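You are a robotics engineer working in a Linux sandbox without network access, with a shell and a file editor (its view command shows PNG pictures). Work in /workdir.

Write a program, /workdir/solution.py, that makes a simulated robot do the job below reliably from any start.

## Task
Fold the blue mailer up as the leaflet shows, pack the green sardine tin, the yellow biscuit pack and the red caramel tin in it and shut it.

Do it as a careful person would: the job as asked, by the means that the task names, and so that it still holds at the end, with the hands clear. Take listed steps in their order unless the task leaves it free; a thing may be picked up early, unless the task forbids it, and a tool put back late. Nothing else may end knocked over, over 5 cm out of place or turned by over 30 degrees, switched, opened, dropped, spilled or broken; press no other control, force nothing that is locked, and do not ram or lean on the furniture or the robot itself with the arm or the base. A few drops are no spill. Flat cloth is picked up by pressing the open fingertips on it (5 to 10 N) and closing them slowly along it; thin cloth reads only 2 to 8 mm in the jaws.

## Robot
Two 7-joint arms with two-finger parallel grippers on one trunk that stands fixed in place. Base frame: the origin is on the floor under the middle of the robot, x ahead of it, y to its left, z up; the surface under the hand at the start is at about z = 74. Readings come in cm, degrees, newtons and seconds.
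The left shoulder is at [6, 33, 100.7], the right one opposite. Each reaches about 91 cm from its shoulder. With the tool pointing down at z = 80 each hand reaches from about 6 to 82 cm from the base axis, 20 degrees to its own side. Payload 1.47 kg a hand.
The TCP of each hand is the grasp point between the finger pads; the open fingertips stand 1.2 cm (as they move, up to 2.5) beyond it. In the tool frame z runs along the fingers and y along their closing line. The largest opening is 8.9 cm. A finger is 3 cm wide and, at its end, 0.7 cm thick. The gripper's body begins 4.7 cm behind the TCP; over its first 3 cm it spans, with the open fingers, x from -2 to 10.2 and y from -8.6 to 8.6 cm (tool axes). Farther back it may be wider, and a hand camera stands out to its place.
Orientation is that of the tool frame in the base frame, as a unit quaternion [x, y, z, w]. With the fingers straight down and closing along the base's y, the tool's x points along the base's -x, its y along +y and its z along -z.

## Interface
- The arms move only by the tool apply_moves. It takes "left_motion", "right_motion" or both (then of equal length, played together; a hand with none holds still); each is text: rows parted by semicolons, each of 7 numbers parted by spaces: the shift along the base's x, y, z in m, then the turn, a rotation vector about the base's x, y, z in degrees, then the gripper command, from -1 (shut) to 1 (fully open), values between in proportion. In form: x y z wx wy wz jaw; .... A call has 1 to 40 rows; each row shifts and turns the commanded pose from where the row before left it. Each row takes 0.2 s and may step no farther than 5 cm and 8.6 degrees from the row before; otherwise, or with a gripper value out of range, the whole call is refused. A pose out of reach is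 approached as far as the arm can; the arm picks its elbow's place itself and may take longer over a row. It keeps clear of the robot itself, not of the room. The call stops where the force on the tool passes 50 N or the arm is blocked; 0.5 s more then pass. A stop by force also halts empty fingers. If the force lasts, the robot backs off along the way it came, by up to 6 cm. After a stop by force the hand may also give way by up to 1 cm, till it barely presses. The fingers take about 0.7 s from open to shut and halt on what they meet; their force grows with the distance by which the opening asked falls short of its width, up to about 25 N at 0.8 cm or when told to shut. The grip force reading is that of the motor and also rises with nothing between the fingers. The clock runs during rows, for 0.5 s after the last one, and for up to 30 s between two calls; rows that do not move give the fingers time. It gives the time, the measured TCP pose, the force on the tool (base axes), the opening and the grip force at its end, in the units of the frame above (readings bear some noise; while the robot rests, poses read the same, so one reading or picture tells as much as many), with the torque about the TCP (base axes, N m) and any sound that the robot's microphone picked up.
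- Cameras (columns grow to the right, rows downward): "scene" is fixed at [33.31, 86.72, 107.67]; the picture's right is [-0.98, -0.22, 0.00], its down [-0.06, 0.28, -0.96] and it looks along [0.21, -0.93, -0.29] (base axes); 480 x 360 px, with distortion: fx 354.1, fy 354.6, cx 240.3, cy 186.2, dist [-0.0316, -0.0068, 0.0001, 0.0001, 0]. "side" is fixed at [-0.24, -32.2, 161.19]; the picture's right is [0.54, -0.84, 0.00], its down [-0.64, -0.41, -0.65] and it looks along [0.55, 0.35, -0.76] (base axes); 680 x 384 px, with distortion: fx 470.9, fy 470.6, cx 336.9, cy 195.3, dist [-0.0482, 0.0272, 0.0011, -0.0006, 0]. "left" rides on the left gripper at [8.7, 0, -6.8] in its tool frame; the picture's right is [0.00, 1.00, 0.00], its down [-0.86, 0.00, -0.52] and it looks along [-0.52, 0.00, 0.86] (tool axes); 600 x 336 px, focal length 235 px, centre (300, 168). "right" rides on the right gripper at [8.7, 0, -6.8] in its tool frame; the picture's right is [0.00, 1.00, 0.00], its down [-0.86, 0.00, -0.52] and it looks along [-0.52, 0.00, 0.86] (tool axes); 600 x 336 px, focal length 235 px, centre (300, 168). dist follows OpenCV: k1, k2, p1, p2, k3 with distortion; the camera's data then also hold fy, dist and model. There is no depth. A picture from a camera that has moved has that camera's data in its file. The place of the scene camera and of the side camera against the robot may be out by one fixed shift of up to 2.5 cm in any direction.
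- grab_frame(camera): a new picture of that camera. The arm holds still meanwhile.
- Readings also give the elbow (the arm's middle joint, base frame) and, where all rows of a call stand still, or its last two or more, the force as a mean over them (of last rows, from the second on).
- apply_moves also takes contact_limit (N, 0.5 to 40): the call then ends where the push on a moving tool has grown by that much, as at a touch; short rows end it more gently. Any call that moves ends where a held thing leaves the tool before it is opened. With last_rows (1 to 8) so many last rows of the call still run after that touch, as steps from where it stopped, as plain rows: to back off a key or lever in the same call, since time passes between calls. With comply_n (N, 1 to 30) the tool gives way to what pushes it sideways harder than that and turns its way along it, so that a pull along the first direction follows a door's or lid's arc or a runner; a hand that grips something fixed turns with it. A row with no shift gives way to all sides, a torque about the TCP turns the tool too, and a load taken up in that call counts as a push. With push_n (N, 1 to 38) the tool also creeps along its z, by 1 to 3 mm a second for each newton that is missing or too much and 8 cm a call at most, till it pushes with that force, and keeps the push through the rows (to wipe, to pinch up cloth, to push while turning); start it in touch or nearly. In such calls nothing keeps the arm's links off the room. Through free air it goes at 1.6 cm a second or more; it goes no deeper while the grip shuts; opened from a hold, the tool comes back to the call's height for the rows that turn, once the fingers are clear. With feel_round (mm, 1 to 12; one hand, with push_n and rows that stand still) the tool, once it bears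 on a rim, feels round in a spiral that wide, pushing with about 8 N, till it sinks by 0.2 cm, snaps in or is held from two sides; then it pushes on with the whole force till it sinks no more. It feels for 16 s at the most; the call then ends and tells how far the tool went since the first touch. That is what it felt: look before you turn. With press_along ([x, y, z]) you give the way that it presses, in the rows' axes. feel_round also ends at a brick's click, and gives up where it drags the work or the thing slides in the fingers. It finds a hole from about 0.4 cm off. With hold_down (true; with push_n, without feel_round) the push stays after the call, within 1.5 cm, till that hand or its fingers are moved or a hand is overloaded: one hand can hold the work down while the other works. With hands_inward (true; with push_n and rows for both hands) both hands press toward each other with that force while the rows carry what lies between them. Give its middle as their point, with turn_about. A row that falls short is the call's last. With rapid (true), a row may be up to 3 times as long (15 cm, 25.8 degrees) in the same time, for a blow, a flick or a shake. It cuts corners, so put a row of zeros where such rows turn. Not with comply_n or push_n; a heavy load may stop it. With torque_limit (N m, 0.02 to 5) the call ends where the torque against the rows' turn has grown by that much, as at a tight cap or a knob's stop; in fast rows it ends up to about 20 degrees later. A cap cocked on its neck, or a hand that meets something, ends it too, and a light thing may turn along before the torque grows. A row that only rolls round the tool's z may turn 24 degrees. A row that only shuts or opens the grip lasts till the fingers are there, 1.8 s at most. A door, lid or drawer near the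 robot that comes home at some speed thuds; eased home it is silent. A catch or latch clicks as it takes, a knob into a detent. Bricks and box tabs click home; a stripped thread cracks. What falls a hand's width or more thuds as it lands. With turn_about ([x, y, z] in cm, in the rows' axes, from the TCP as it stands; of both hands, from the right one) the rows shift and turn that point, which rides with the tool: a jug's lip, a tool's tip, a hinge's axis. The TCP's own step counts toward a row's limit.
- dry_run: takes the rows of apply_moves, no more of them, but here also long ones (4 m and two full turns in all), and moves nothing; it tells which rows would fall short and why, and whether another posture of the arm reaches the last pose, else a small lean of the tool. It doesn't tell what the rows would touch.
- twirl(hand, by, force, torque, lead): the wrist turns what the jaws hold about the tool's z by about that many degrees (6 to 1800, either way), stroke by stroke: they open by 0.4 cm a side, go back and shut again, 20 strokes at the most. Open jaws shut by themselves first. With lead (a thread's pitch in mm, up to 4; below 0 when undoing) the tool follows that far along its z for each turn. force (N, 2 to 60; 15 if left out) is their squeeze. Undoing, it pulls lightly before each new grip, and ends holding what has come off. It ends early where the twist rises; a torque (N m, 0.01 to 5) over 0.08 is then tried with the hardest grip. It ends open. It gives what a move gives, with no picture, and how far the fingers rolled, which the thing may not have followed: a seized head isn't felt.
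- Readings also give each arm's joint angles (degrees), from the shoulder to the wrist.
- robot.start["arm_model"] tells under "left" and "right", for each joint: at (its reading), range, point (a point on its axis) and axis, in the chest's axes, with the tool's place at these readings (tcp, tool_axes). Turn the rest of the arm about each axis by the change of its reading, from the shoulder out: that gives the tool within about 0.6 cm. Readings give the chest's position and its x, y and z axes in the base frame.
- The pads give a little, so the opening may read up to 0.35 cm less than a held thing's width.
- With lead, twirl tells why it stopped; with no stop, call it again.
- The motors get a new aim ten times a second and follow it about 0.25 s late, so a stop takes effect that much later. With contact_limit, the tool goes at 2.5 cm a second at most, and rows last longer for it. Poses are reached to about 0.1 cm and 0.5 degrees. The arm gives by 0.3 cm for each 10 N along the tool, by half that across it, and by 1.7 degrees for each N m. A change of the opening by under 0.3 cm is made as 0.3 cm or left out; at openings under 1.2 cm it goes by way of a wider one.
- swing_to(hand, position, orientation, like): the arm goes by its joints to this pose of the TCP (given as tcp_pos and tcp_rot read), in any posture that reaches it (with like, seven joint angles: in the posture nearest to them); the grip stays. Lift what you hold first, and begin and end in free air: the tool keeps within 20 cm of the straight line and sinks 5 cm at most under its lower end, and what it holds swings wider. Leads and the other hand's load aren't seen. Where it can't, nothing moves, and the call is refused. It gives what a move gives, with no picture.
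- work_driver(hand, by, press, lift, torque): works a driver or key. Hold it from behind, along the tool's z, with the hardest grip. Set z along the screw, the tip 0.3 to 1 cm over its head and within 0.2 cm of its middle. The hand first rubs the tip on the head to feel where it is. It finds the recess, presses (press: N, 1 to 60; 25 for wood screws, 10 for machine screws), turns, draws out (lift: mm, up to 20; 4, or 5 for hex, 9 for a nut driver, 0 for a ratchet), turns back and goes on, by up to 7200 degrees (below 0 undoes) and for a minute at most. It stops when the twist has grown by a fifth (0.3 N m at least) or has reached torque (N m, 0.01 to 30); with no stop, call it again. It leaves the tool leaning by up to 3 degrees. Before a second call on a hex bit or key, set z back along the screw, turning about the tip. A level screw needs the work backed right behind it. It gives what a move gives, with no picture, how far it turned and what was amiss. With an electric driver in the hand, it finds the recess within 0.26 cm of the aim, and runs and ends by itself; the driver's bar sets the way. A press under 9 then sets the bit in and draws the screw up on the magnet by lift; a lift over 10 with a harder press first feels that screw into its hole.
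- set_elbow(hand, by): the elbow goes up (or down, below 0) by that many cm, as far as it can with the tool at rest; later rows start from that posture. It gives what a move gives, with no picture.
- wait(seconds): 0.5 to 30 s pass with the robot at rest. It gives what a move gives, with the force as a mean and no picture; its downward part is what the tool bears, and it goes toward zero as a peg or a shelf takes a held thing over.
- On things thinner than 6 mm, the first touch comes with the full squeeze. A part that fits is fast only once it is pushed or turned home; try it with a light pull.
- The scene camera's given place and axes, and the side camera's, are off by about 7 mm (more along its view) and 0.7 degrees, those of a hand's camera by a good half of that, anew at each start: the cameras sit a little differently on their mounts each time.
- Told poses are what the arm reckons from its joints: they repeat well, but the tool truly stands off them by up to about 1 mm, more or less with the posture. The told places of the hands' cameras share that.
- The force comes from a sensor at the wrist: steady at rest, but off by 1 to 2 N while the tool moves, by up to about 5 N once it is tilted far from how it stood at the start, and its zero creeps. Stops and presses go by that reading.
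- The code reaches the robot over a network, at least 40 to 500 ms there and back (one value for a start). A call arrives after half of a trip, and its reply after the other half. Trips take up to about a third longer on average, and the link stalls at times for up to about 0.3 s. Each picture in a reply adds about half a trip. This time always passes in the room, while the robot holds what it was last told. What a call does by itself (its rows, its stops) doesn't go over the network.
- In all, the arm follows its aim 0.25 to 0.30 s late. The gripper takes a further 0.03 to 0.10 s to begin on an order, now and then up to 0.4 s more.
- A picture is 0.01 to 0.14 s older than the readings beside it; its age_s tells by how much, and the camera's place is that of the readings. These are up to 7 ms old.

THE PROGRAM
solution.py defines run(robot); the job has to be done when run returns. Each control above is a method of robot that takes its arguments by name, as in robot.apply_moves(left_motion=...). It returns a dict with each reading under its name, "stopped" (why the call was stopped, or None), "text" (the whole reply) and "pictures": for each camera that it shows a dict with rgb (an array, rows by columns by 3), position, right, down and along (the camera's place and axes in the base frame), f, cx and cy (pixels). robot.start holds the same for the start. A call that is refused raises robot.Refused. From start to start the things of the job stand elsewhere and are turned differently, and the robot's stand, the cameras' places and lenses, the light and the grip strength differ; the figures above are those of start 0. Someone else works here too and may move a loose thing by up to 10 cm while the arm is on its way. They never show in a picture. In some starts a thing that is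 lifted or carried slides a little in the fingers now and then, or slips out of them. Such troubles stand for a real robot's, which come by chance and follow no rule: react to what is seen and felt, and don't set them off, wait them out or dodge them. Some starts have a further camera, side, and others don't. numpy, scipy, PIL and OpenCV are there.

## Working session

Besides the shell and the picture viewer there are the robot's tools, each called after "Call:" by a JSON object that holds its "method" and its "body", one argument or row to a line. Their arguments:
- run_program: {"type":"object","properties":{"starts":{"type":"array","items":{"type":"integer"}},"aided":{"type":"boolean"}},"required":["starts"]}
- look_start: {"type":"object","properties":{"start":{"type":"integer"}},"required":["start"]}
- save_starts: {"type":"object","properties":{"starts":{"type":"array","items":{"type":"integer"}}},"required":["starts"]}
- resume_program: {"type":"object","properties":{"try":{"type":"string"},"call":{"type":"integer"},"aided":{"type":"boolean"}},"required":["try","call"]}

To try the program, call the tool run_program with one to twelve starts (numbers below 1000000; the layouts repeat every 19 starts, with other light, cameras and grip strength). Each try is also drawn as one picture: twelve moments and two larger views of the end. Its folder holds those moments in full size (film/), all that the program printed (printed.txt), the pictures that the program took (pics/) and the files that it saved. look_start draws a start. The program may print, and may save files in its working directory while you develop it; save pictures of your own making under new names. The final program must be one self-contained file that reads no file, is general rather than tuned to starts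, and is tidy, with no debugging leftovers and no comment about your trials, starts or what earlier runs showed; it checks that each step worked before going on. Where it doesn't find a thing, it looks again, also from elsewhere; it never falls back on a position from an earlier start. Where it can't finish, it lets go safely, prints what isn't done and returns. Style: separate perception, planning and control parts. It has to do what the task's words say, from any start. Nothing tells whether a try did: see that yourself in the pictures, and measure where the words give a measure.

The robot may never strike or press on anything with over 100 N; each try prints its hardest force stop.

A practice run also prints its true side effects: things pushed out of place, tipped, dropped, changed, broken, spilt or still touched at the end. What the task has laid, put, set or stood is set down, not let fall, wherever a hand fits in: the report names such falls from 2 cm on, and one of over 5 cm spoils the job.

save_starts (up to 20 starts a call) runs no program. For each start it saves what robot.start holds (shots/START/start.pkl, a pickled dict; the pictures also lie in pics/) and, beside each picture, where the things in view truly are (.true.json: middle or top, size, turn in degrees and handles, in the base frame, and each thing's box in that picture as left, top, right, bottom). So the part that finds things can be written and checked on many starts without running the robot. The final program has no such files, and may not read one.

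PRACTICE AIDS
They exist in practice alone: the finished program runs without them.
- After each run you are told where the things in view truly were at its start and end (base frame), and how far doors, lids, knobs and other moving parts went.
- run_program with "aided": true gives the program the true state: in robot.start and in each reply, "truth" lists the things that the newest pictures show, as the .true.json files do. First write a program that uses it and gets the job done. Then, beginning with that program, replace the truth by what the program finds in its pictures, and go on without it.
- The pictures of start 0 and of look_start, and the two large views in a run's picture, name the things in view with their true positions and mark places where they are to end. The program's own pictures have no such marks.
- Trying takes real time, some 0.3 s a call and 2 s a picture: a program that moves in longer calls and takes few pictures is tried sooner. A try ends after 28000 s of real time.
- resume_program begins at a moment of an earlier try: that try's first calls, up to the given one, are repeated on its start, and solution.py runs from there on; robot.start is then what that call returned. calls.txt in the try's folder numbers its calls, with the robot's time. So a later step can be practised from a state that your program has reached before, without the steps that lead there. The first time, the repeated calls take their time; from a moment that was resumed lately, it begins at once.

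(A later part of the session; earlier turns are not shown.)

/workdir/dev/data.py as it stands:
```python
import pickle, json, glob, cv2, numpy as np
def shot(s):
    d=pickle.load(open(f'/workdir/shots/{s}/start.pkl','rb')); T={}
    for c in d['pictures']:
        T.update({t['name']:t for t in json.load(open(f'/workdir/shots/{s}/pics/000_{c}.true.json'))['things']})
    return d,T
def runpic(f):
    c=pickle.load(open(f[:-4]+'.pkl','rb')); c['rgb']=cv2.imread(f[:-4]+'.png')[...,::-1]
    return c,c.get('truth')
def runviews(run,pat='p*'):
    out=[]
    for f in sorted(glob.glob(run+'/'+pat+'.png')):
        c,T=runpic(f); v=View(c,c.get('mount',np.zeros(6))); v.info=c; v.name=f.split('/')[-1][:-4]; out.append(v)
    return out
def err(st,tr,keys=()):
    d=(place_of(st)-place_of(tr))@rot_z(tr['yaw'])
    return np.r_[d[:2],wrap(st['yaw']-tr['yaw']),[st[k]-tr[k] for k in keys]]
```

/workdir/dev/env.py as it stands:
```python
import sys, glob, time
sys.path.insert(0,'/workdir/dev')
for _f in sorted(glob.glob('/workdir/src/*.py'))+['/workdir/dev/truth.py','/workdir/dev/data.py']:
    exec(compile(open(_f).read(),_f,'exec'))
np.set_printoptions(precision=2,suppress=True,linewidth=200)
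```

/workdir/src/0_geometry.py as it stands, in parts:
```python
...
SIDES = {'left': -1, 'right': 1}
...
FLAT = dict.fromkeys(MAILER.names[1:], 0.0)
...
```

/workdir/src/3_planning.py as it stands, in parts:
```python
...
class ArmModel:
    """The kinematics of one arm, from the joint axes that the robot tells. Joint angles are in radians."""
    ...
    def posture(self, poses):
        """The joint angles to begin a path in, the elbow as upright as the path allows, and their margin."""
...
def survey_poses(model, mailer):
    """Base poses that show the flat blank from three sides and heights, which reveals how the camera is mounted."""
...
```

Call:
{"method": "run_program", "body": {
  "starts": [1,2],
  "aided": true
}}

```text
start 1: the program ran to its end; ended at 153 s after 92 calls; force stops 0; side effects: none; picture: runs/066_start1/film.png
truly, at the start (base frame, cm): blue mailer middle [34.1, 29.2, 74.1], turned -95.0 degrees; green sardine tin middle [55.8, -9.6, 76.0], turned 99.0 degrees; blue mailer inside top [34.5, 29.1, 74.3], turned -95.0 degrees; yellow biscuit pack middle [46.4, -11.1, 76.0], turned 99.0 degrees; red caramel tin middle [37.2, -12.5, 76.0], turned 99.0 degrees; goods board middle [45.9, -11.1, 74.5], turned 99.0 degrees; blue mailer left lid wing middle [55.8, 39.9, 74.2], turned to 0.0 degrees (shut 90.0, open 0.0); blue mailer lid middle [54.7, 27.4, 74.1], turned to 0.0 degrees (shut 90.0, open 0.0); blue mailer left back ear middle [45.5, 41.8, 74.1], turned to 0.0 degrees (shut 90.0, open 0.0); blue mailer back wall middle [44.5, 28.3, 74.1], turned to 0.0 degrees (shut 90.0, open 0.0); blue mailer tuck flap middle [64.5, 26.6, 74.2], turned to -0.0 degrees (shut 90.0, open 0.0); blue mailer left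 outer wall middle [35.4, 43.7, 74.1], turned to 0.0 degrees (shut 90.0, open 0.0); blue mailer right lid wing middle [53.7, 14.9, 74.1], turned to 0.0 degrees (shut 90.0, open 0.0); blue mailer left wall top middle [35.7, 47.8, 74.1], turned to 0.0 degrees (shut 90.0, open 0.0); blue mailer right inner wall middle [32.2, 6.5, 74.1], turned to 0.0 degrees (shut 90.0, open 0.0); blue mailer right back ear middle [43.2, 14.8, 74.1], turned to 0.0 degrees (shut 90.0, open 0.0)
truly, at the end (base frame, cm): blue mailer middle [34.1, 29.2, 74.1], turned -95.0 degrees; green sardine tin middle [55.8, -9.6, 76.0], turned 99.0 degrees; blue mailer inside top [34.5, 29.1, 74.3], turned -95.0 degrees; yellow biscuit pack middle [46.4, -11.1, 76.0], turned 99.0 degrees; red caramel tin middle [37.2, -12.5, 76.0], turned 99.0 degrees; goods board middle [45.9, -11.1, 74.5], turned 99.0 degrees; blue mailer left inner wall middle [36.1, 51.8, 74.1], turned to 0.0 degrees (shut 90.0, open 0.0); blue mailer left wall top middle [35.7, 47.8, 74.1], turned to 0.0 degrees (shut 90.0, open 0.0); blue mailer left outer wall middle [35.4, 43.7, 74.1], turned to 0.0 degrees (shut 90.0, open 0.0); blue mailer right inner wall middle [32.2, 6.5, 74.1], turned to 0.0 degrees (shut 90.0, open 0.0); blue mailer left back ear middle [45.5, 41.8, 74.1], turned to 0.0 degrees (shut 90.0, open 0.0); blue mailer left front ear middle [25.0, 43.5, 74.1], turned to 0.0 degrees (shut 90.0, open 0.0); blue mailer right wall top middle [32.5, 10.5, 74.1], turned to 0.0 degrees (shut 90.0, open 0.0); blue mailer right outer wall middle [32.9, 14.6, 74.1], turned to -0.0 degrees (shut 90.0, open 0.0); blue mailer right back ear middle [43.2, 14.8, 74.1], turned to 0.0 degrees (shut 90.0, open 0.0); blue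 mailer left lid wing middle [55.8, 39.9, 74.2], turned to 0.0 degrees (shut 90.0, open 0.0)
truly, parts that move: blue mailer left lid wing turns from 90 (shut) to 0 (open) degrees: 0 at the start, 0 to 0 on the way, 0 at the end; blue mailer lid turns from 90 (shut) to 0 (open) degrees: 0 at the start, 0 to 0 on the way, 0 at the end; blue mailer left back ear turns from 90 (shut) to 0 (open) degrees: 0 at the start, 0 to 0 on the way, 0 at the end; blue mailer back wall turns from 90 (shut) to 0 (open) degrees: 0 at the start, 0 to 0 on the way, 0 at the end; blue mailer tuck flap turns from 90 (shut) to 0 (open) degrees: -0 at the start, -0 to -0 on the way, -0 at the end; blue mailer left outer wall turns from 90 (shut) to 0 (open) degrees: 0 at the start, 0 to 0 on the way, 0 at the end; blue mailer right lid wing turns from 90 (shut) to 0 (open) degrees: 0 at the start, 0 to 0 on the way, 0 at the end; blue mailer left wall top turns from 90 (shut) to 0 (open) degrees: 0 at the start, 0 to 0 on the way, 0 at the end
Setback: the robot refused swing_to: it found no way there; nothing moved.
Setback: the robot refused swing_to: it found no way there; nothing moved.
Setback: the robot refused swing_to: it found no way there; nothing moved.
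Setback: the robot refused swing_to: it found no way there; nothing moved.
Not done: survey, fold front wall, fold back wall, prepare right side, prepare left side, lock right side, lock left side, place for packing, pack sardine tin, pack biscuit pack, pack caramel tin, fold lid flaps, shut lid

start 2: the program ran to its end; ended at 1379 s after 605 calls; force stops 0; side effects: none; picture: runs/066_start2/film.png
truly, at the start (base frame, cm): blue mailer middle [37.1, 21.6, 74.1], turned -106.0 degrees; green sardine tin middle [31.3, -25.6, 76.0], turned -79.0 degrees; blue mailer inside top [37.5, 21.5, 74.3], turned -106.0 degrees; yellow biscuit pack middle [40.6, -23.7, 76.0], turned -79.0 degrees; red caramel tin middle [49.7, -21.9, 76.0], turned -79.0 degrees; blue mailer back wall middle [47.1, 18.7, 74.1], turned to -0.0 degrees (shut 90.0, open 0.0); blue mailer lid middle [56.9, 15.8, 74.1], turned to 0.0 degrees (shut 90.0, open 0.0); blue mailer left back ear middle [50.8, 31.7, 74.1], turned to 0.0 degrees (shut 90.0, open 0.0); blue mailer left lid wing middle [60.5, 27.8, 74.1], turned to 0.0 degrees (shut 90.0, open 0.0); blue mailer right back ear middle [43.1, 5.8, 74.1], turned to 0.0 degrees (shut 90.0, open 0.0); blue mailer right lid wing middle [53.4, 3.8, 74.1], turned to 0.0 degrees (shut 90.0, open 0.0); blue mailer left outer wall middle [41.2, 35.7, 74.1], turned to 0.0 degrees (shut 90.0, open 0.0); blue mailer tuck flap middle [66.4, 13.0, 74.1], turned to -0.0 degrees (shut 90.0, open 0.0); goods board middle [41.1, -23.6, 74.5], turned -79.0 degrees; blue mailer left wall top middle [42.4, 39.6, 74.1], turned to 0.0 degrees (shut 90.0, open 0.0); blue mailer right outer wall middle [33.0, 7.6, 74.1], turned to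 0.0 degrees (shut 90.0, open 0.0)
truly, at the end (base frame, cm): blue mailer middle [71.0, 16.8, 74.1], turned -96.0 degrees; green sardine tin middle [69.4, 10.9, 75.3], turned -8.0 degrees; blue mailer inside top [71.4, 16.8, 74.3], turned -96.0 degrees; yellow biscuit pack middle [71.6, 23.6, 75.3], turned -6.0 degrees; red caramel tin middle [71.8, 16.9, 75.3], turned -36.0 degrees; goods board middle [41.1, -23.6, 74.5], turned -79.0 degrees
truly, parts that move: blue mailer back wall turns from 90 (shut) to 0 (open) degrees: -0 at the start, -0 to 91 on the way, 90.9 at the end; blue mailer lid turns from 90 (shut) to 0 (open) degrees: 0 at the start, -7.7 to 78.8 on the way, 49.6 at the end; blue mailer left back ear turns from 90 (shut) to 0 (open) degrees: 0 at the start, -5.1 to 139.5 on the way, 89.6 at the end; blue mailer left lid wing turns from 90 (shut) to 0 (open) degrees: 0 at the start, -0.6 to 171.5 on the way, 98.6 at the end; blue mailer right back ear turns from 90 (shut) to 0 (open) degrees: 0 at the start, -5.1 to 138.4 on the way, 89.6 at the end; blue mailer right lid wing turns from 90 (shut) to 0 (open) degrees: 0 at the start, -16.2 to 164 on the way, 92.8 at the end; blue mailer left outer wall turns from 90 (shut) to 0 (open) degrees: 0 at the start, 0 to 90.4 on the way, 89.7 at the end; blue mailer tuck flap turns from 90 (shut) to 0 (open) degrees: -0 at the start, -0 to 113.5 on the way, 64.3 at the end
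Setback: could not shut the lid.
Setback: could not shut the lid.
Setback: could not shut the lid.
Setback: the mailer cannot be made out.
Not done: shut lid
```

```bash
cd /workdir; ls runs | tail -3; for r in $(ls runs | tail -2); do echo $r; grep -E "====|TROUBLE|cal |station|Trace|Error" runs/$r/log.txt; done
```

```text
065_start0
066_start1
066_start2
066_start1
==== survey at #0 t=0 real=0
   cal share 0.90 n888 mount (-.13,-.06,-.06,.45,-.31,-.11) (.08,.03,.00)
TROUBLE the robot refused swing_to: it found no way there; nothing moved
==== survey_again at #22 t=43 real=42
   cal share 0.90 n890 mount (-.17,-.06,-.06,.46,-.36,-.06) (.07,.02,.00)
TROUBLE the robot refused swing_to: it found no way there; nothing moved
==== survey_again at #44 t=81 real=76
   cal share 0.90 n887 mount (-.17,-.03,-.05,.45,-.34,-.05) (.08,.01,.00)
TROUBLE the robot refused swing_to: it found no way there; nothing moved
==== survey_again at #66 t=117 real=112
   cal share 0.90 n890 mount (-.15,-.03,-.06,.44,-.31,-.12) (.07,.03,.00)
TROUBLE the robot refused swing_to: it found no way there; nothing moved
==== end at #88 t=153 real=148
066_start2
==== survey at #0 t=0 real=0
   cal share 0.87 n865 mount (.59,-.20,-.14,-.60,-.01,.80) (-.12,.04,.00)
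   cal share 0.88 n914 mount (-.33,.01,-.63,.28,.23,.14) (-.21,.12,.00)
==== fold_front_wall at #19 t=46 real=46
   station (37.0,21.7,-106.5) -> (39.0,31.0,-73.0) 1.3s
==== fold_back_wall at #62 t=172 real=232
==== prepare_right_side at #104 t=301 real=443
   station (38.8,29.9,-80.8) -> (43.0,31.0,-104.0) 0.2s
==== prepare_left_side at #145 t=405 real=701
   station (43.1,31.2,-103.3) -> (44.0,30.0,-99.0) 0.3s
==== lock_right_side at #189 t=511 real=1011
==== lock_left_side at #223 t=582 real=1153
==== place_for_packing at #247 t=633 real=1239
   station (44.2,30.3,-98.9) -> (47.0,19.0,-95.0) 0.1s
==== pack_sardine_tin at #258 t=654 real=1272
==== pack_biscuit_pack at #290 t=708 real=1328
==== pack_caramel_tin at #322 t=763 real=1390
==== fold_lid_flaps at #382 t=862 real=1488
==== shut_lid at #428 t=991 real=1741
TROUBLE could not shut the lid
==== shut_lid_again at #485 t=1124 real=1880
TROUBLE could not shut the lid
==== shut_lid_again at #542 t=1251 real=1996
TROUBLE could not shut the lid
TROUBLE the mailer cannot be made out
==== end at #605 t=1379 real=2113
```

```bash
cd /workdir; ls -la --time-style=full-iso runs/066_start1/ck_survey.pkl runs/066_start2/ck_survey.pkl | cut -c30-; head -14 runs/066_start1/log.txt | cut -c1-150; ./L 066_start2 "" 160 | awk '/==== shut_lid_again/{exit} {print}' | grep -v "good#.*err" | grep -E "fit#|====|!!|station|#[0-9]+ (push_aside|draw_in|set_down|shut_lid|fold_wing)" | sed 's/stopped in row//; s/(right hand): //; s/(left hand): //; s/the held thing left the tool/LEFT/; s/ rt [0-9]*\/[0-9]* ri [0-9]*\/[0-9]*//; s/accept:[0-9]* share//' | cut -c1-140
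```

```text
 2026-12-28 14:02:14.687105421 +0000 runs/066_start1/ck_survey.pkl
 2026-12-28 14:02:16.582574926 +0000 runs/066_start2/ck_survey.pkl
==== survey at #0 t=0 real=0
#1 survey:1401 r:(41.5,8.1,26.0) f(0,0,-0) q[28,-19,4,128,1,70,121] | box(34.1,29.2,74.1) y-95 t0 
#2 calibrate:1390 l:(-12.0,11.7,24.9) f(0,0,-0) q[21,-12,2,124,0,68,-74] |  
#4 calibrate:1390 l:(-2.6,7.7,14.0) f(0,0,0) q[10,-16,1,146,0,49,-146] |  
#6 calibrate:1390 l:(9.0,12.6,21.0) f(-0,0,0) q[-8,-11,2,129,0,62,77] |  
#8 calibrate:1390 l:(32.7,1.7,26.0) f(0,0,0) q[-37,-9,-5,119,-1,70,48] |  
   cal share 0.90 n888 mount (-.13,-.06,-.06,.45,-.31,-.11) (.08,.03,.00)
#10 calibrate:1390 r:(16.8,10.6,25.1) f(0,-0,-0) q[49,21,1,84,0,75,79] |  
#12 calibrate:1390 r:(17.1,.4,14.0) f(0,0,0) q[61,15,-2,111,1,54,147] |  
TROUBLE the robot refused swing_to: it found no way there; nothing moved
#17 clear_hands:1837 l:(32.9,1.1,26.0) f(-0,0,0) |  
#18 clear_hands:1838 l:(32.9,1.1,26.0) f(-0,0,0) |  
#19 clear_hands:1839 l:(32.9,1.1,26.0) f(-0,0,0) q[-37,-9,-5,119,-1,70,48] |  
#20 clear_hands:1837 r:(17.1,.4,14.0) f(0,-0,0) |  
==== survey at #0 t=0 real=0
==== fold_front_wall at #19 t=46 real=46
 fit#21  0.88 n247 err(-.01,-.14) -0.2 (0.0s)
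 station (37.0,21.7,-106.5) -> (39.0,31.0,-73.0) 1.3s
#25 bring_blank:1429 l:(14.6,.0,.3) f(0,-1,0) | !!  7 TOUCH
#27 bring_blank:1431 l:(14.7,-.1,5.4) f(1,-0,-0) | !!  3 LEFT
 fit#30  0.86 n241 err(-.04,-.15) -0.3 (0.0s)
#33 fold_front_wall:1473 l:(.1,3.0,.5) f(1,1,1) w0.00 | !!  6 TOUCH
 fit#37  0.78 n218 err(-.18,-.14) -0.0 (0.0s)
#41 pry_up:1464 r:(6.5,-10.5,.2) f(0,-0,0) l:f(0,5,29) | !!  5 TOUCH
 fit#52  0.75 n63 err(-.25,-.17) -0.2 F 9/10 (0.1s)
 fit#60  0.60 n172 err(-.16,-.15) -0.2 F 89/81 (0.2s)
==== fold_back_wall at #62 t=172 real=232
#65 fold_back_wall:1499 r:(3.0,.1,.9) f(0,0,0) w0.00 | !!  5 TOUCH
 fit#69  0.58 n164 err(-.01,-.12) 0.1 F 88/81 (0.2s)
#73 pry_up:1464 l:(10.8,22.3,.2) f(1,-1,-0) r:f(-1,-1,20) | !!  5 TOUCH
 fit#83  0.88 n111 err(-.11,-.17) -0.4 B 7/7 (0.1s)
#93 fold_back_wall:1509 r:(22.5,.1,.3) f(0,-0,0) | !!  6 TOUCH
 fit#102  0.78 n130 err(-.03,-.10) -0.1 B 78/78 (0.1s)
==== prepare_right_side at #104 t=301 real=443
 station (38.8,29.9,-80.8) -> (43.0,31.0,-104.0) 0.2s
 fit#114  0.77 n137 err(-.04,-.21) -0.1 F 77/90 (0.1s)
 fit#126  0.66 n117 err(-.01,-.22) 0.2 F 75/90 rfe 80/82 rbe 81/79 (0.2s)
#130 pry_up:1464 r:(23.6,-.1,.3) f(-0,-0,1) w6.95 l:f(-1,-2,9) | !!  5 TOUCH
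 fit#140  0.63 n59 err(-.00,-.23) -0.0 F 76/90 B 85/74 ri 17/18 (0.1s)
 fit#145  0.80 n148 err(-.01,-.26) 0.1 F 74/90 (0.2s)
==== prepare_left_side at #145 t=405 real=701
 station (43.1,31.2,-103.3) -> (44.0,30.0,-99.0) 0.3s
 fit#158  0.78 n147 err(.02,-.23) -0.3 F 75/90 (0.1s)
 fit#170  0.67 n139 err(.03,-.24) -0.4 F 74/90 lfe 81/83 lbe 81/79 (0.2s)
#174 pry_up:1464 l:(23.6,-.0,.2) f(-0,-1,0) w6.95 r:f(1,-0,10) | !!  5 TOUCH
 fit#184  0.70 n65 err(.01,-.18) -0.2 F 81/90 li 17/17 (0.2s)
 fit#189  0.73 n123 err(.02,-.22) -0.3 F 81/90 (0.2s)
==== lock_right_side at #189 t=511 real=1011
#192 lock_right_side:1595 l:(10.9,2.2,7.8) f(-0,-1,-0) w6.49 r:f(2,-1,10) | !!  7 TOUCH
 fit#199  0.66 n116 err(-.23,-.24) 0.4 F 78/90 B 84/88 lo 29/24 (0.2s)
#205 lock_side:1579 r:(10.2,.0,4.5) f(-1,1,-0) w1.91 l:f(-2,-2,14) | rt=26 ri=134 !!  4 TOUCH
#217 lock_side:1581 r:(10.7,.2,.7) f(2,-0,24) w0.92 l:f(-3,-2,14) | rt=80 ri=100 !! heard: click, click
#221 lock_right_side:1602 l:(10.6,.0,11.0) f(-0,-0,-0) w6.49 | L=-1 box(44.5,30.1,74.1) y-100 t0 !!  3 LEFT
==== lock_left_side at #223 t=582 real=1153
 fit#231  0.89 n196 err(.01,-.07) -0.0 (0.1s)
#237 lock_side:1579 l:(10.2,.1,2.7) f(0,-0,-0) w1.72 r:f(1,-1,10) | lt=43 li=127 !!  5 LEFT
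#244 lock_side:1581 l:(10.6,.2,.6) f(-0,-3,23) w0.97 r:f(2,-0,10) | lt=81 li=100 !! heard: click, click
==== place_for_packing at #247 t=633 real=1239
 station (44.2,30.3,-98.9) -> (47.0,19.0,-95.0) 0.1s
 fit#252  0.85 n166 err(.01,-.06) -0.3 (0.1s)
 fit#258  0.82 n159 err(-.11,-.02) 0.3 (0.1s)
==== pack_sardine_tin at #258 t=654 real=1272
#266 pick:1642 r:(45.9,-12.2,1.0) f(0,-0,1) w7.60 | !!  13 TOUCH
#269 set_down:1663 r:(24.0,-5.1,5.1) f(0,0,-1) w5.61 | sar(24.0,-5.1,5.7) y90 t0 
 fit#270  0.70 n26 err(-.22,-.10) 0.6 (0.1s)
#271 set_down:1665 r:(2.1,-2.5,10.6) f(-0,0,-1) w5.61 | sar(2.1,-2.5,11.2) y90 t0 
#272 set_down:1667 r:(2.1,-2.6,10.6) f(-0,-0,-1) w5.61 | 
 fit#273  0.91 n108 err(.00,-.09) 0.3 (0.1s)
#274 set_down:1673 r:(2.1,.2,10.6) f(-0,0,-1) w5.61 | sar(2.1,.3,11.2) y90 t0 
#275 set_down:1674 r:(2.1,.2,3.9) f(-0,0,-1) w5.61 | sar(2.1,.3,4.5) y90 t0 
#276 set_down:1675 r:(2.1,.2,.7) f(-0,0,-0) w5.61 | sar(2.1,.3,1.3) y90 t0 !!  12 TOUCH
#277 set_down:1678 r:(2.1,.2,.9) f(-0,0,-0) w6.24 | 
 fit#280  0.98 n91 err(-.03,-.09) 0.2 (0.1s)
#281 push_aside:1705 r:(-2.4,.1,3.8) f(-1,0,0) w0.00 | 
#282 push_aside:1706 r:(-2.3,.1,.9) f(0,-0,-0) w0.00 | 
#283 push_aside:1707 r:(2.8,.2,1.0) f(-0,-0,0) w0.00 | sar(6.9,.3,1.3) y90 t0 
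#284 push_aside:1708 r:(2.3,.2,.9) f(0,0,-0) w0.00 | 
 fit#287  0.98 n92 err(-.03,-.10) 0.0 (0.1s)
==== pack_biscuit_pack at #290 t=708 real=1328
#298 pick:1642 r:(42.6,-3.2,1.0) f(0,0,1) w7.03 | !!  13 TOUCH
#301 set_down:1663 r:(24.0,-4.9,5.1) f(0,0,-1) w4.87 | bis(24.0,-4.2,5.6) y90 t0 
 fit#302  0.86 n32 err(-.23,-.01) -0.0 (0.1s)
#303 set_down:1665 r:(-1.8,-2.5,10.6) f(-0,-0,-1) w4.87 | bis(-1.8,-1.8,11.1) y90 t0 
#304 set_down:1667 r:(-1.8,-2.5,10.6) f(0,0,-1) w4.87 | 
 fit#305  0.88 n106 err(-.09,-.08) -0.1 (0.1s)
#306 set_down:1673 r:(-1.8,.7,10.5) f(-0,0,-1) w4.87 | bis(-1.7,1.3,11.1) y90 t0 
#307 set_down:1674 r:(-1.8,.6,3.8) f(-0,-0,-1) w4.87 | bis(-1.8,1.3,4.4) y90 t0 
#308 set_down:1675 r:(-1.8,.6,.7) f(-0,0,0) w4.87 | bis(-1.8,1.3,1.3) y90 t0 !!  12 TOUCH
#309 set_down:1678 r:(-1.8,.6,1.0) f(-0,0,0) w5.65 | 
 fit#312  0.98 n93 err(-.05,-.10) -0.0 (0.1s)
#313 push_aside:1705 r:(2.4,.5,3.9) f(-0,0,0) w0.00 | 
#314 push_aside:1706 r:(2.4,.6,1.0) f(-0,-0,0) w0.00 | 
#315 push_aside:1707 r:(-3.3,.6,.9) f(-0,0,0) w0.00 | bis(-7.1,1.1,1.3) y90 t0 
#316 push_aside:1708 r:(-2.8,.7,1.0) f(-0,-0,-0) w0.00 | 
 fit#319  0.96 n90 err(-.02,-.10) 0.1 (0.1s)
==== pack_caramel_tin at #322 t=763 real=1390
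#330 pick:1642 r:(40.5,6.4,1.0) f(0,0,-0) w7.33 | !!  14 TOUCH
#333 set_down:1663 r:(29.0,-1.7,4.9) f(-0,0,-0) w4.91 | car(31.4,.0,1.0) y67 t0 !!  7 LEFT
#334 set_down:1663 r:(24.0,-5.0,5.0) f(0,-0,-0) w4.91 | 
 fit#335  0.78 n28 err(-.24,-.05) 0.2 (0.1s)
#336 set_down:1665 r:(-.3,-2.4,10.6) f(-0,0,0) w4.91 | 
#337 set_down:1667 r:(-.3,-2.5,10.5) f(0,-0,-0) w4.91 | 
 fit#338  0.93 n111 err(-.04,-.07) 0.0 (0.1s)
 fit#341  0.99 n91 err(-.03,-.09) 0.1 (0.1s)
#353 pick:1642 r:(31.6,-1.1,1.0) f(-0,-0,1) w7.56 | !!  13 TOUCH
#356 set_down:1663 r:(24.0,-5.0,5.1) f(-0,0,-0) w5.35 | car(24.0,-3.8,4.5) y62 t0 
 fit#357  0.76 n28 err(-.24,-.02) 0.2 (0.1s)
#358 set_down:1665 r:(-.2,-2.4,10.6) f(-0,1,-1) w5.35 | car(-.1,-1.2,10.0) y62 t0 
#359 set_down:1667 r:(-.2,-2.5,10.6) f(-0,0,-1) w5.35 | 
 fit#360  0.89 n107 err(.00,-.05) 0.1 (0.1s)
#361 set_down:1673 r:(-.2,.5,10.6) f(-1,-0,-1) w5.35 | car(-.2,1.7,10.1) y62 t0 
#362 set_down:1674 r:(-.2,.5,3.9) f(-0,-0,-1) w5.35 | car(-.2,1.7,3.4) y62 t0 
#363 set_down:1675 r:(-.2,.6,1.8) f(-0,0,0) w5.35 | car(-.2,1.7,1.3) y62 t0 !!  10 TOUCH
#364 set_down:1678 r:(-.2,.5,2.0) f(0,-0,-0) w6.09 | 
 fit#367  0.98 n93 err(-.00,-.08) 0.1 (0.1s)
#368 draw_in:1719 r:(5.4,.0,3.8) f(0,-0,0) w0.00 | 
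#369 draw_in:1720 r:(5.4,.2,2.3) f(-0,0,0) w0.00 | !!  7 TOUCH
#370 draw_in:1722 r:(4.1,.3,2.3) f(2,-1,5) w0.00 | sar(5.5,.4,1.3) y90 t0 
 fit#373  0.97 n92 err(-.02,-.09) 0.1 (0.1s)
#374 draw_in:1719 r:(-5.2,.5,3.6) f(-0,-0,-1) w0.00 | 
#375 draw_in:1720 r:(-5.3,.5,2.3) f(-1,0,0) w0.00 | !!  8 TOUCH
#376 draw_in:1722 r:(-4.3,.5,2.3) f(-3,1,4) w0.00 | bis(-6.1,1.1,1.3) y90 t1 
 fit#379  0.98 n89 err(.01,-.11) 0.1 (0.1s)
==== fold_lid_flaps at #382 t=862 real=1488
 fit#390  0.75 n145 err(.01,-.05) -0.1 (0.1s)
#391 fold_wing:1763 l:(26.0,-10.0,22.0) f(1,-0,-1) q[4,-18,-28,130,2,72,150] r:f(2,-2,10) | 
#392 fold_wing:1763 l:(14.8,11.2,13.4) f(0,1,-0) w0.00 r:f(2,-2,10) | 
#393 fold_wing:1764 l:(4.7,5.5,13.4) f(1,-1,0) w0.00 r:f(2,-1,9) | L=-4 lw=172 box(47.4,19.0,74.1) y-96 t0 
#394 fold_wing:1765 r:f(2,-1,9) | 
#395 fold_wing:1766 l:(20.0,5.9,19.4) f(1,0,0) w0.00 r:f(1,-1,10) | L=-2 lw=99 
#396 fold_wing:1767 l:(26.0,-9.8,21.9) f(1,0,-0) w0.00 r:f(1,-1,10) | 
 fit#407  0.67 n125 err(-.14,-.05) -0.4 (0.1s)
#411 fold_tuck_flap:1775 r:(6.0,3.2,18.9) f(-1,-2,1) w1.36 l:f(-1,-3,10) | T=113 rw=-16 !!  13 LEFT
#415 fold_wing:1763 r:(26.0,-10.0,22.1) f(0,1,-0) q[39,-22,0,138,10,55,-140] l:f(-1,-4,11) | 
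#416 fold_wing:1763 r:(14.9,11.2,13.4) f(-0,0,0) w0.00 l:f(-1,-4,11) | 
#417 fold_wing:1764 r:(4.6,5.4,13.4) f(2,-1,1) w0.00 l:f(0,-3,10) | L=-6 T=62 rw=164 
#418 fold_wing:1765 l:f(0,-2,9) | 
#419 fold_wing:1766 r:(19.9,5.8,19.3) f(-0,0,-0) w0.00 l:f(1,-3,9) | L=-1 rw=93 
#420 fold_wing:1767 r:(25.9,-9.9,21.9) f(0,0,-1) w0.00 l:f(1,-2,9) | 
 fit#426  0.91 n121 err(-.02,-.03) 0.3 T 60/61 lw 97/98 rw 92/93 (0.3s)
==== shut_lid at #428 t=991 real=1741
#429 shut_lid:1803 r:(42.7,-5.9,24.8) f(-0,0,-0) q[18,-28,-1,136,0,72,108] | 
#430 shut_lid:1806 l:(26.0,-10.0,21.5) f(-0,-0,-0) q[-17,-21,-4,136,-1,65,65] | 
#431 shut_lid:1806 l:(.0,7.8,24.0) f(-0,-0,-0) w5.80 | 
#432 shut_lid:1807 l:(-.0,-2.9,9.8) f(1,2,2) w6.19 | B=91 L=66 T=96 box(48.3,19.1,74.1) y-95 t0 sar(5.6,.9,1.3) y90 t0 bis(-6.1,1.7,1.3) y90
#433 shut_lid:1808 l:(-.0,-4.5,10.3) f(-0,2,1) | L=68 T=64 ri=102 box(48.0,19.1,74.1) y-95 t0 bis(-6.1,1.4,1.3) y90 t0 
#434 shut_lid:1809 l:(-.0,-4.3,8.7) f(0,-0,2) | L=79 !!  8 TOUCH
#435 shut_lid:1811 l:(-.0,-4.4,24.0) f(-0,-0,-0) | L=45 
#436 shut_lid:1812 l:(-.0,-4.4,24.0) f(-0,-0,-0) | 
#437 shut_lid:1812 l:(25.9,-10.0,22.0) f(-0,-0,-1) | 
 fit#439  0.99 n129 err(.04,-.08) -0.4 L 45/45 (0.2s)
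#440 shut_lid:1806 l:(26.0,-10.0,22.6) f(0,-0,-1) q[-16,-20,-4,135,-2,65,66] | 
#441 shut_lid:1806 l:(.1,-2.2,18.2) f(-0,-0,-1) w7.88 | 
#442 shut_lid:1807 l:(.0,-3.0,9.7) f(0,0,1) w6.09 | L=71 T=70 box(50.2,18.9,74.1) y-95 t0 sar(5.6,2.4,1.3) y89 t0 bis(-6.2,3.2,1.3) y90 t0 c
#443 shut_lid:1808 l:(-.0,-4.5,10.3) f(-1,0,1) | L=72 T=64 
#444 shut_lid:1809 l:(.0,-4.3,9.0) f(-0,-0,3) | L=79 !!  8 TOUCH
#445 shut_lid:1811 l:(.0,-4.4,23.9) f(-0,-0,-0) | L=47 
#446 shut_lid:1812 l:(.0,-4.4,23.8) f(-0,-0,-0) | 
#447 shut_lid:1812 l:(26.0,-10.0,21.8) f(-0,0,-1) | 
 fit#449  0.98 n164 err(-.00,-.13) -0.3 L 48/47 (0.2s)
#450 shut_lid:1806 l:(26.0,-10.0,22.6) f(-0,-0,-0) q[-15,-16,-4,132,-1,65,67] | 
#451 shut_lid:1806 l:(.1,-2.6,17.6) f(-0,-0,-0) w7.88 | 
#452 shut_lid:1807 l:(.0,-2.9,9.7) f(-0,0,1) w6.11 | L=71 T=70 box(52.4,18.7,74.1) y-95 t0 sar(5.6,2.5,1.3) y89 t0 bis(-6.3,3.3,1.3) y90 t0 
#453 shut_lid:1808 l:(.0,-4.5,10.2) f(-1,-0,1) | L=73 T=64 
#454 shut_lid:1809 l:(.0,-4.3,9.0) f(1,-0,2) | L=79 !!  8 TOUCH
#455 shut_lid:1811 l:(.0,-4.3,23.9) f(0,0,-0) | L=49 
#456 shut_lid:1812 l:(.0,-4.3,23.9) f(0,-0,-0) | 
#457 shut_lid:1812 l:(26.0,-10.0,21.9) f(0,-0,-0) | 
 fit#459  0.96 n160 err(.03,-.16) -0.4 L 49/49 (0.1s)
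#460 shut_lid:1806 l:(26.0,-10.0,22.6) f(-0,-0,-0) q[-12,-12,-6,128,-1,64,68] | 
#461 shut_lid:1806 l:(-.1,-2.8,17.2) f(-0,-0,-0) w7.88 | 
#462 shut_lid:1807 l:(-.1,-2.9,9.6) f(-1,-0,1) w6.09 | L=72 T=71 box(54.4,18.5,74.1) y-95 t0 sar(5.7,2.1,1.3) y89 t0 bis(-6.4,2.9,1.3) y90 t
#463 shut_lid:1808 l:(-.1,-4.5,10.3) f(-0,1,1) | T=64 
#464 shut_lid:1809 l:(-.0,-4.2,9.0) f(0,-0,3) | L=79 !!  8 TOUCH
#465 shut_lid:1811 l:(-.0,-4.3,24.0) f(-0,-0,-0) | L=49 
#466 shut_lid:1812 l:(-.1,-4.3,24.0) f(-0,-0,-0) | 
#467 shut_lid:1812 l:(26.0,-10.1,21.9) f(-0,-0,-1) | 
 fit#469  0.98 n157 err(.01,-.19) -0.5 L 50/49 (0.2s)
 fit#483  0.94 n134 err(-.04,-.06) -0.5 F 88/90 B 91/91 lo 91/90 li 100/100 (0.4s)
 fit#485  0.77 n116 err(-.12,.02) 0.3 ro 99/90 ri 100/102 (0.4s)
```

```bash
cd /workdir; cat > /tmp/t3.py <<'E'
exec(open('/workdir/dev/env.py').read())
d,T=shot(1); M={s:ArmModel(d,s) for s in SIDES}
m=dict(FLAT,x=34.1,y=29.2,z=74,yaw=-95)
print(np.degrees(M['right'].limits).round().tolist())
for p in survey_poses(M['right'],m):
    q,mg=M['right'].posture([p]); print(p.position,np.degrees(q).round(),mg)
m=dict(FLAT,x=37.1,y=21.6,z=74,yaw=-106)
for p in survey_poses(M['right'],m):
    q,mg=M['right'].posture([p]); print(p.position,np.degrees(q).round(),mg)
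E
python3 /tmp/t3.py; grep -E "^#1[0-9] " runs/066_start2/log.txt | cut -c1-120; python3 - <<'E'
import cv2,numpy as np,glob
fs=['runs/066_start2/p305_right.png','runs/066_start2/p379_right.png','runs/066_start2/p439_left.png',glob.glob('runs/066_start2/p35[0-2]_right.png')[-1]]
im=[cv2.imread(f) for f in fs]; cv2.imwrite('pics/a.png',np.vstack([np.hstack(im[:2]),np.hstack(im[2:])]))
E
grep "good#305" runs/066_start2/log.txt
```

```text
[[-175.0, 175.0], [-116.0, 118.0], [-175.0, 175.0], [-3.0, 181.0], [-175.0, 175.0], [-95.0, 178.0], [-175.0, 175.0]]
[ 43.23  11.72 100.22] [50. 21. -0. 84. -0. 75. 78.] 35.973428678946
[33.07 12.15 89.22] [ 59.  15.  -0. 111.  -0.  54. 147.] 27.793512101819882
[24.71 21.64 96.22] [ 71.  21.  -0.  91.  -0.  68. -81.] 40.35457169034874
[ 47.58   7.71 100.22] [44. 21. -0. 84. -0. 75. 78.] 35.973428670778304
[37.52  9.16 89.22] [ 53.  15.  -0. 111.  -0.  54. 147.] 27.793512103538653
[30.17 19.45 96.22] [ 65.  21.  -0.  91.  -0.  68. -81.] 40.35457168330049
#10 calibrate:1390 r:(10.3,14.0,25.0) f(0,0,0) q[44,21,1,84,-1,75,79] |  
#12 calibrate:1390 r:(11.8,4.0,14.0) f(0,0,0) q[56,15,-3,110,1,54,147] |  
#14 calibrate:1390 r:(4.1,-6.0,21.0) f(-0,0,0) q[62,21,4,91,-2,68,-80] |  
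#16 calibrate:1390 r:(40.0,12.8,26.0) f(-0,0,0) q[20,-26,2,134,1,72,111] |  
#18 table_views:1359 r:(45.8,13.5,27.0) f(-0,0,0) q[13,-32,0,137,0,75,-152] |  
   good#305 bis err(-.02,-.81,-.28) 0
```

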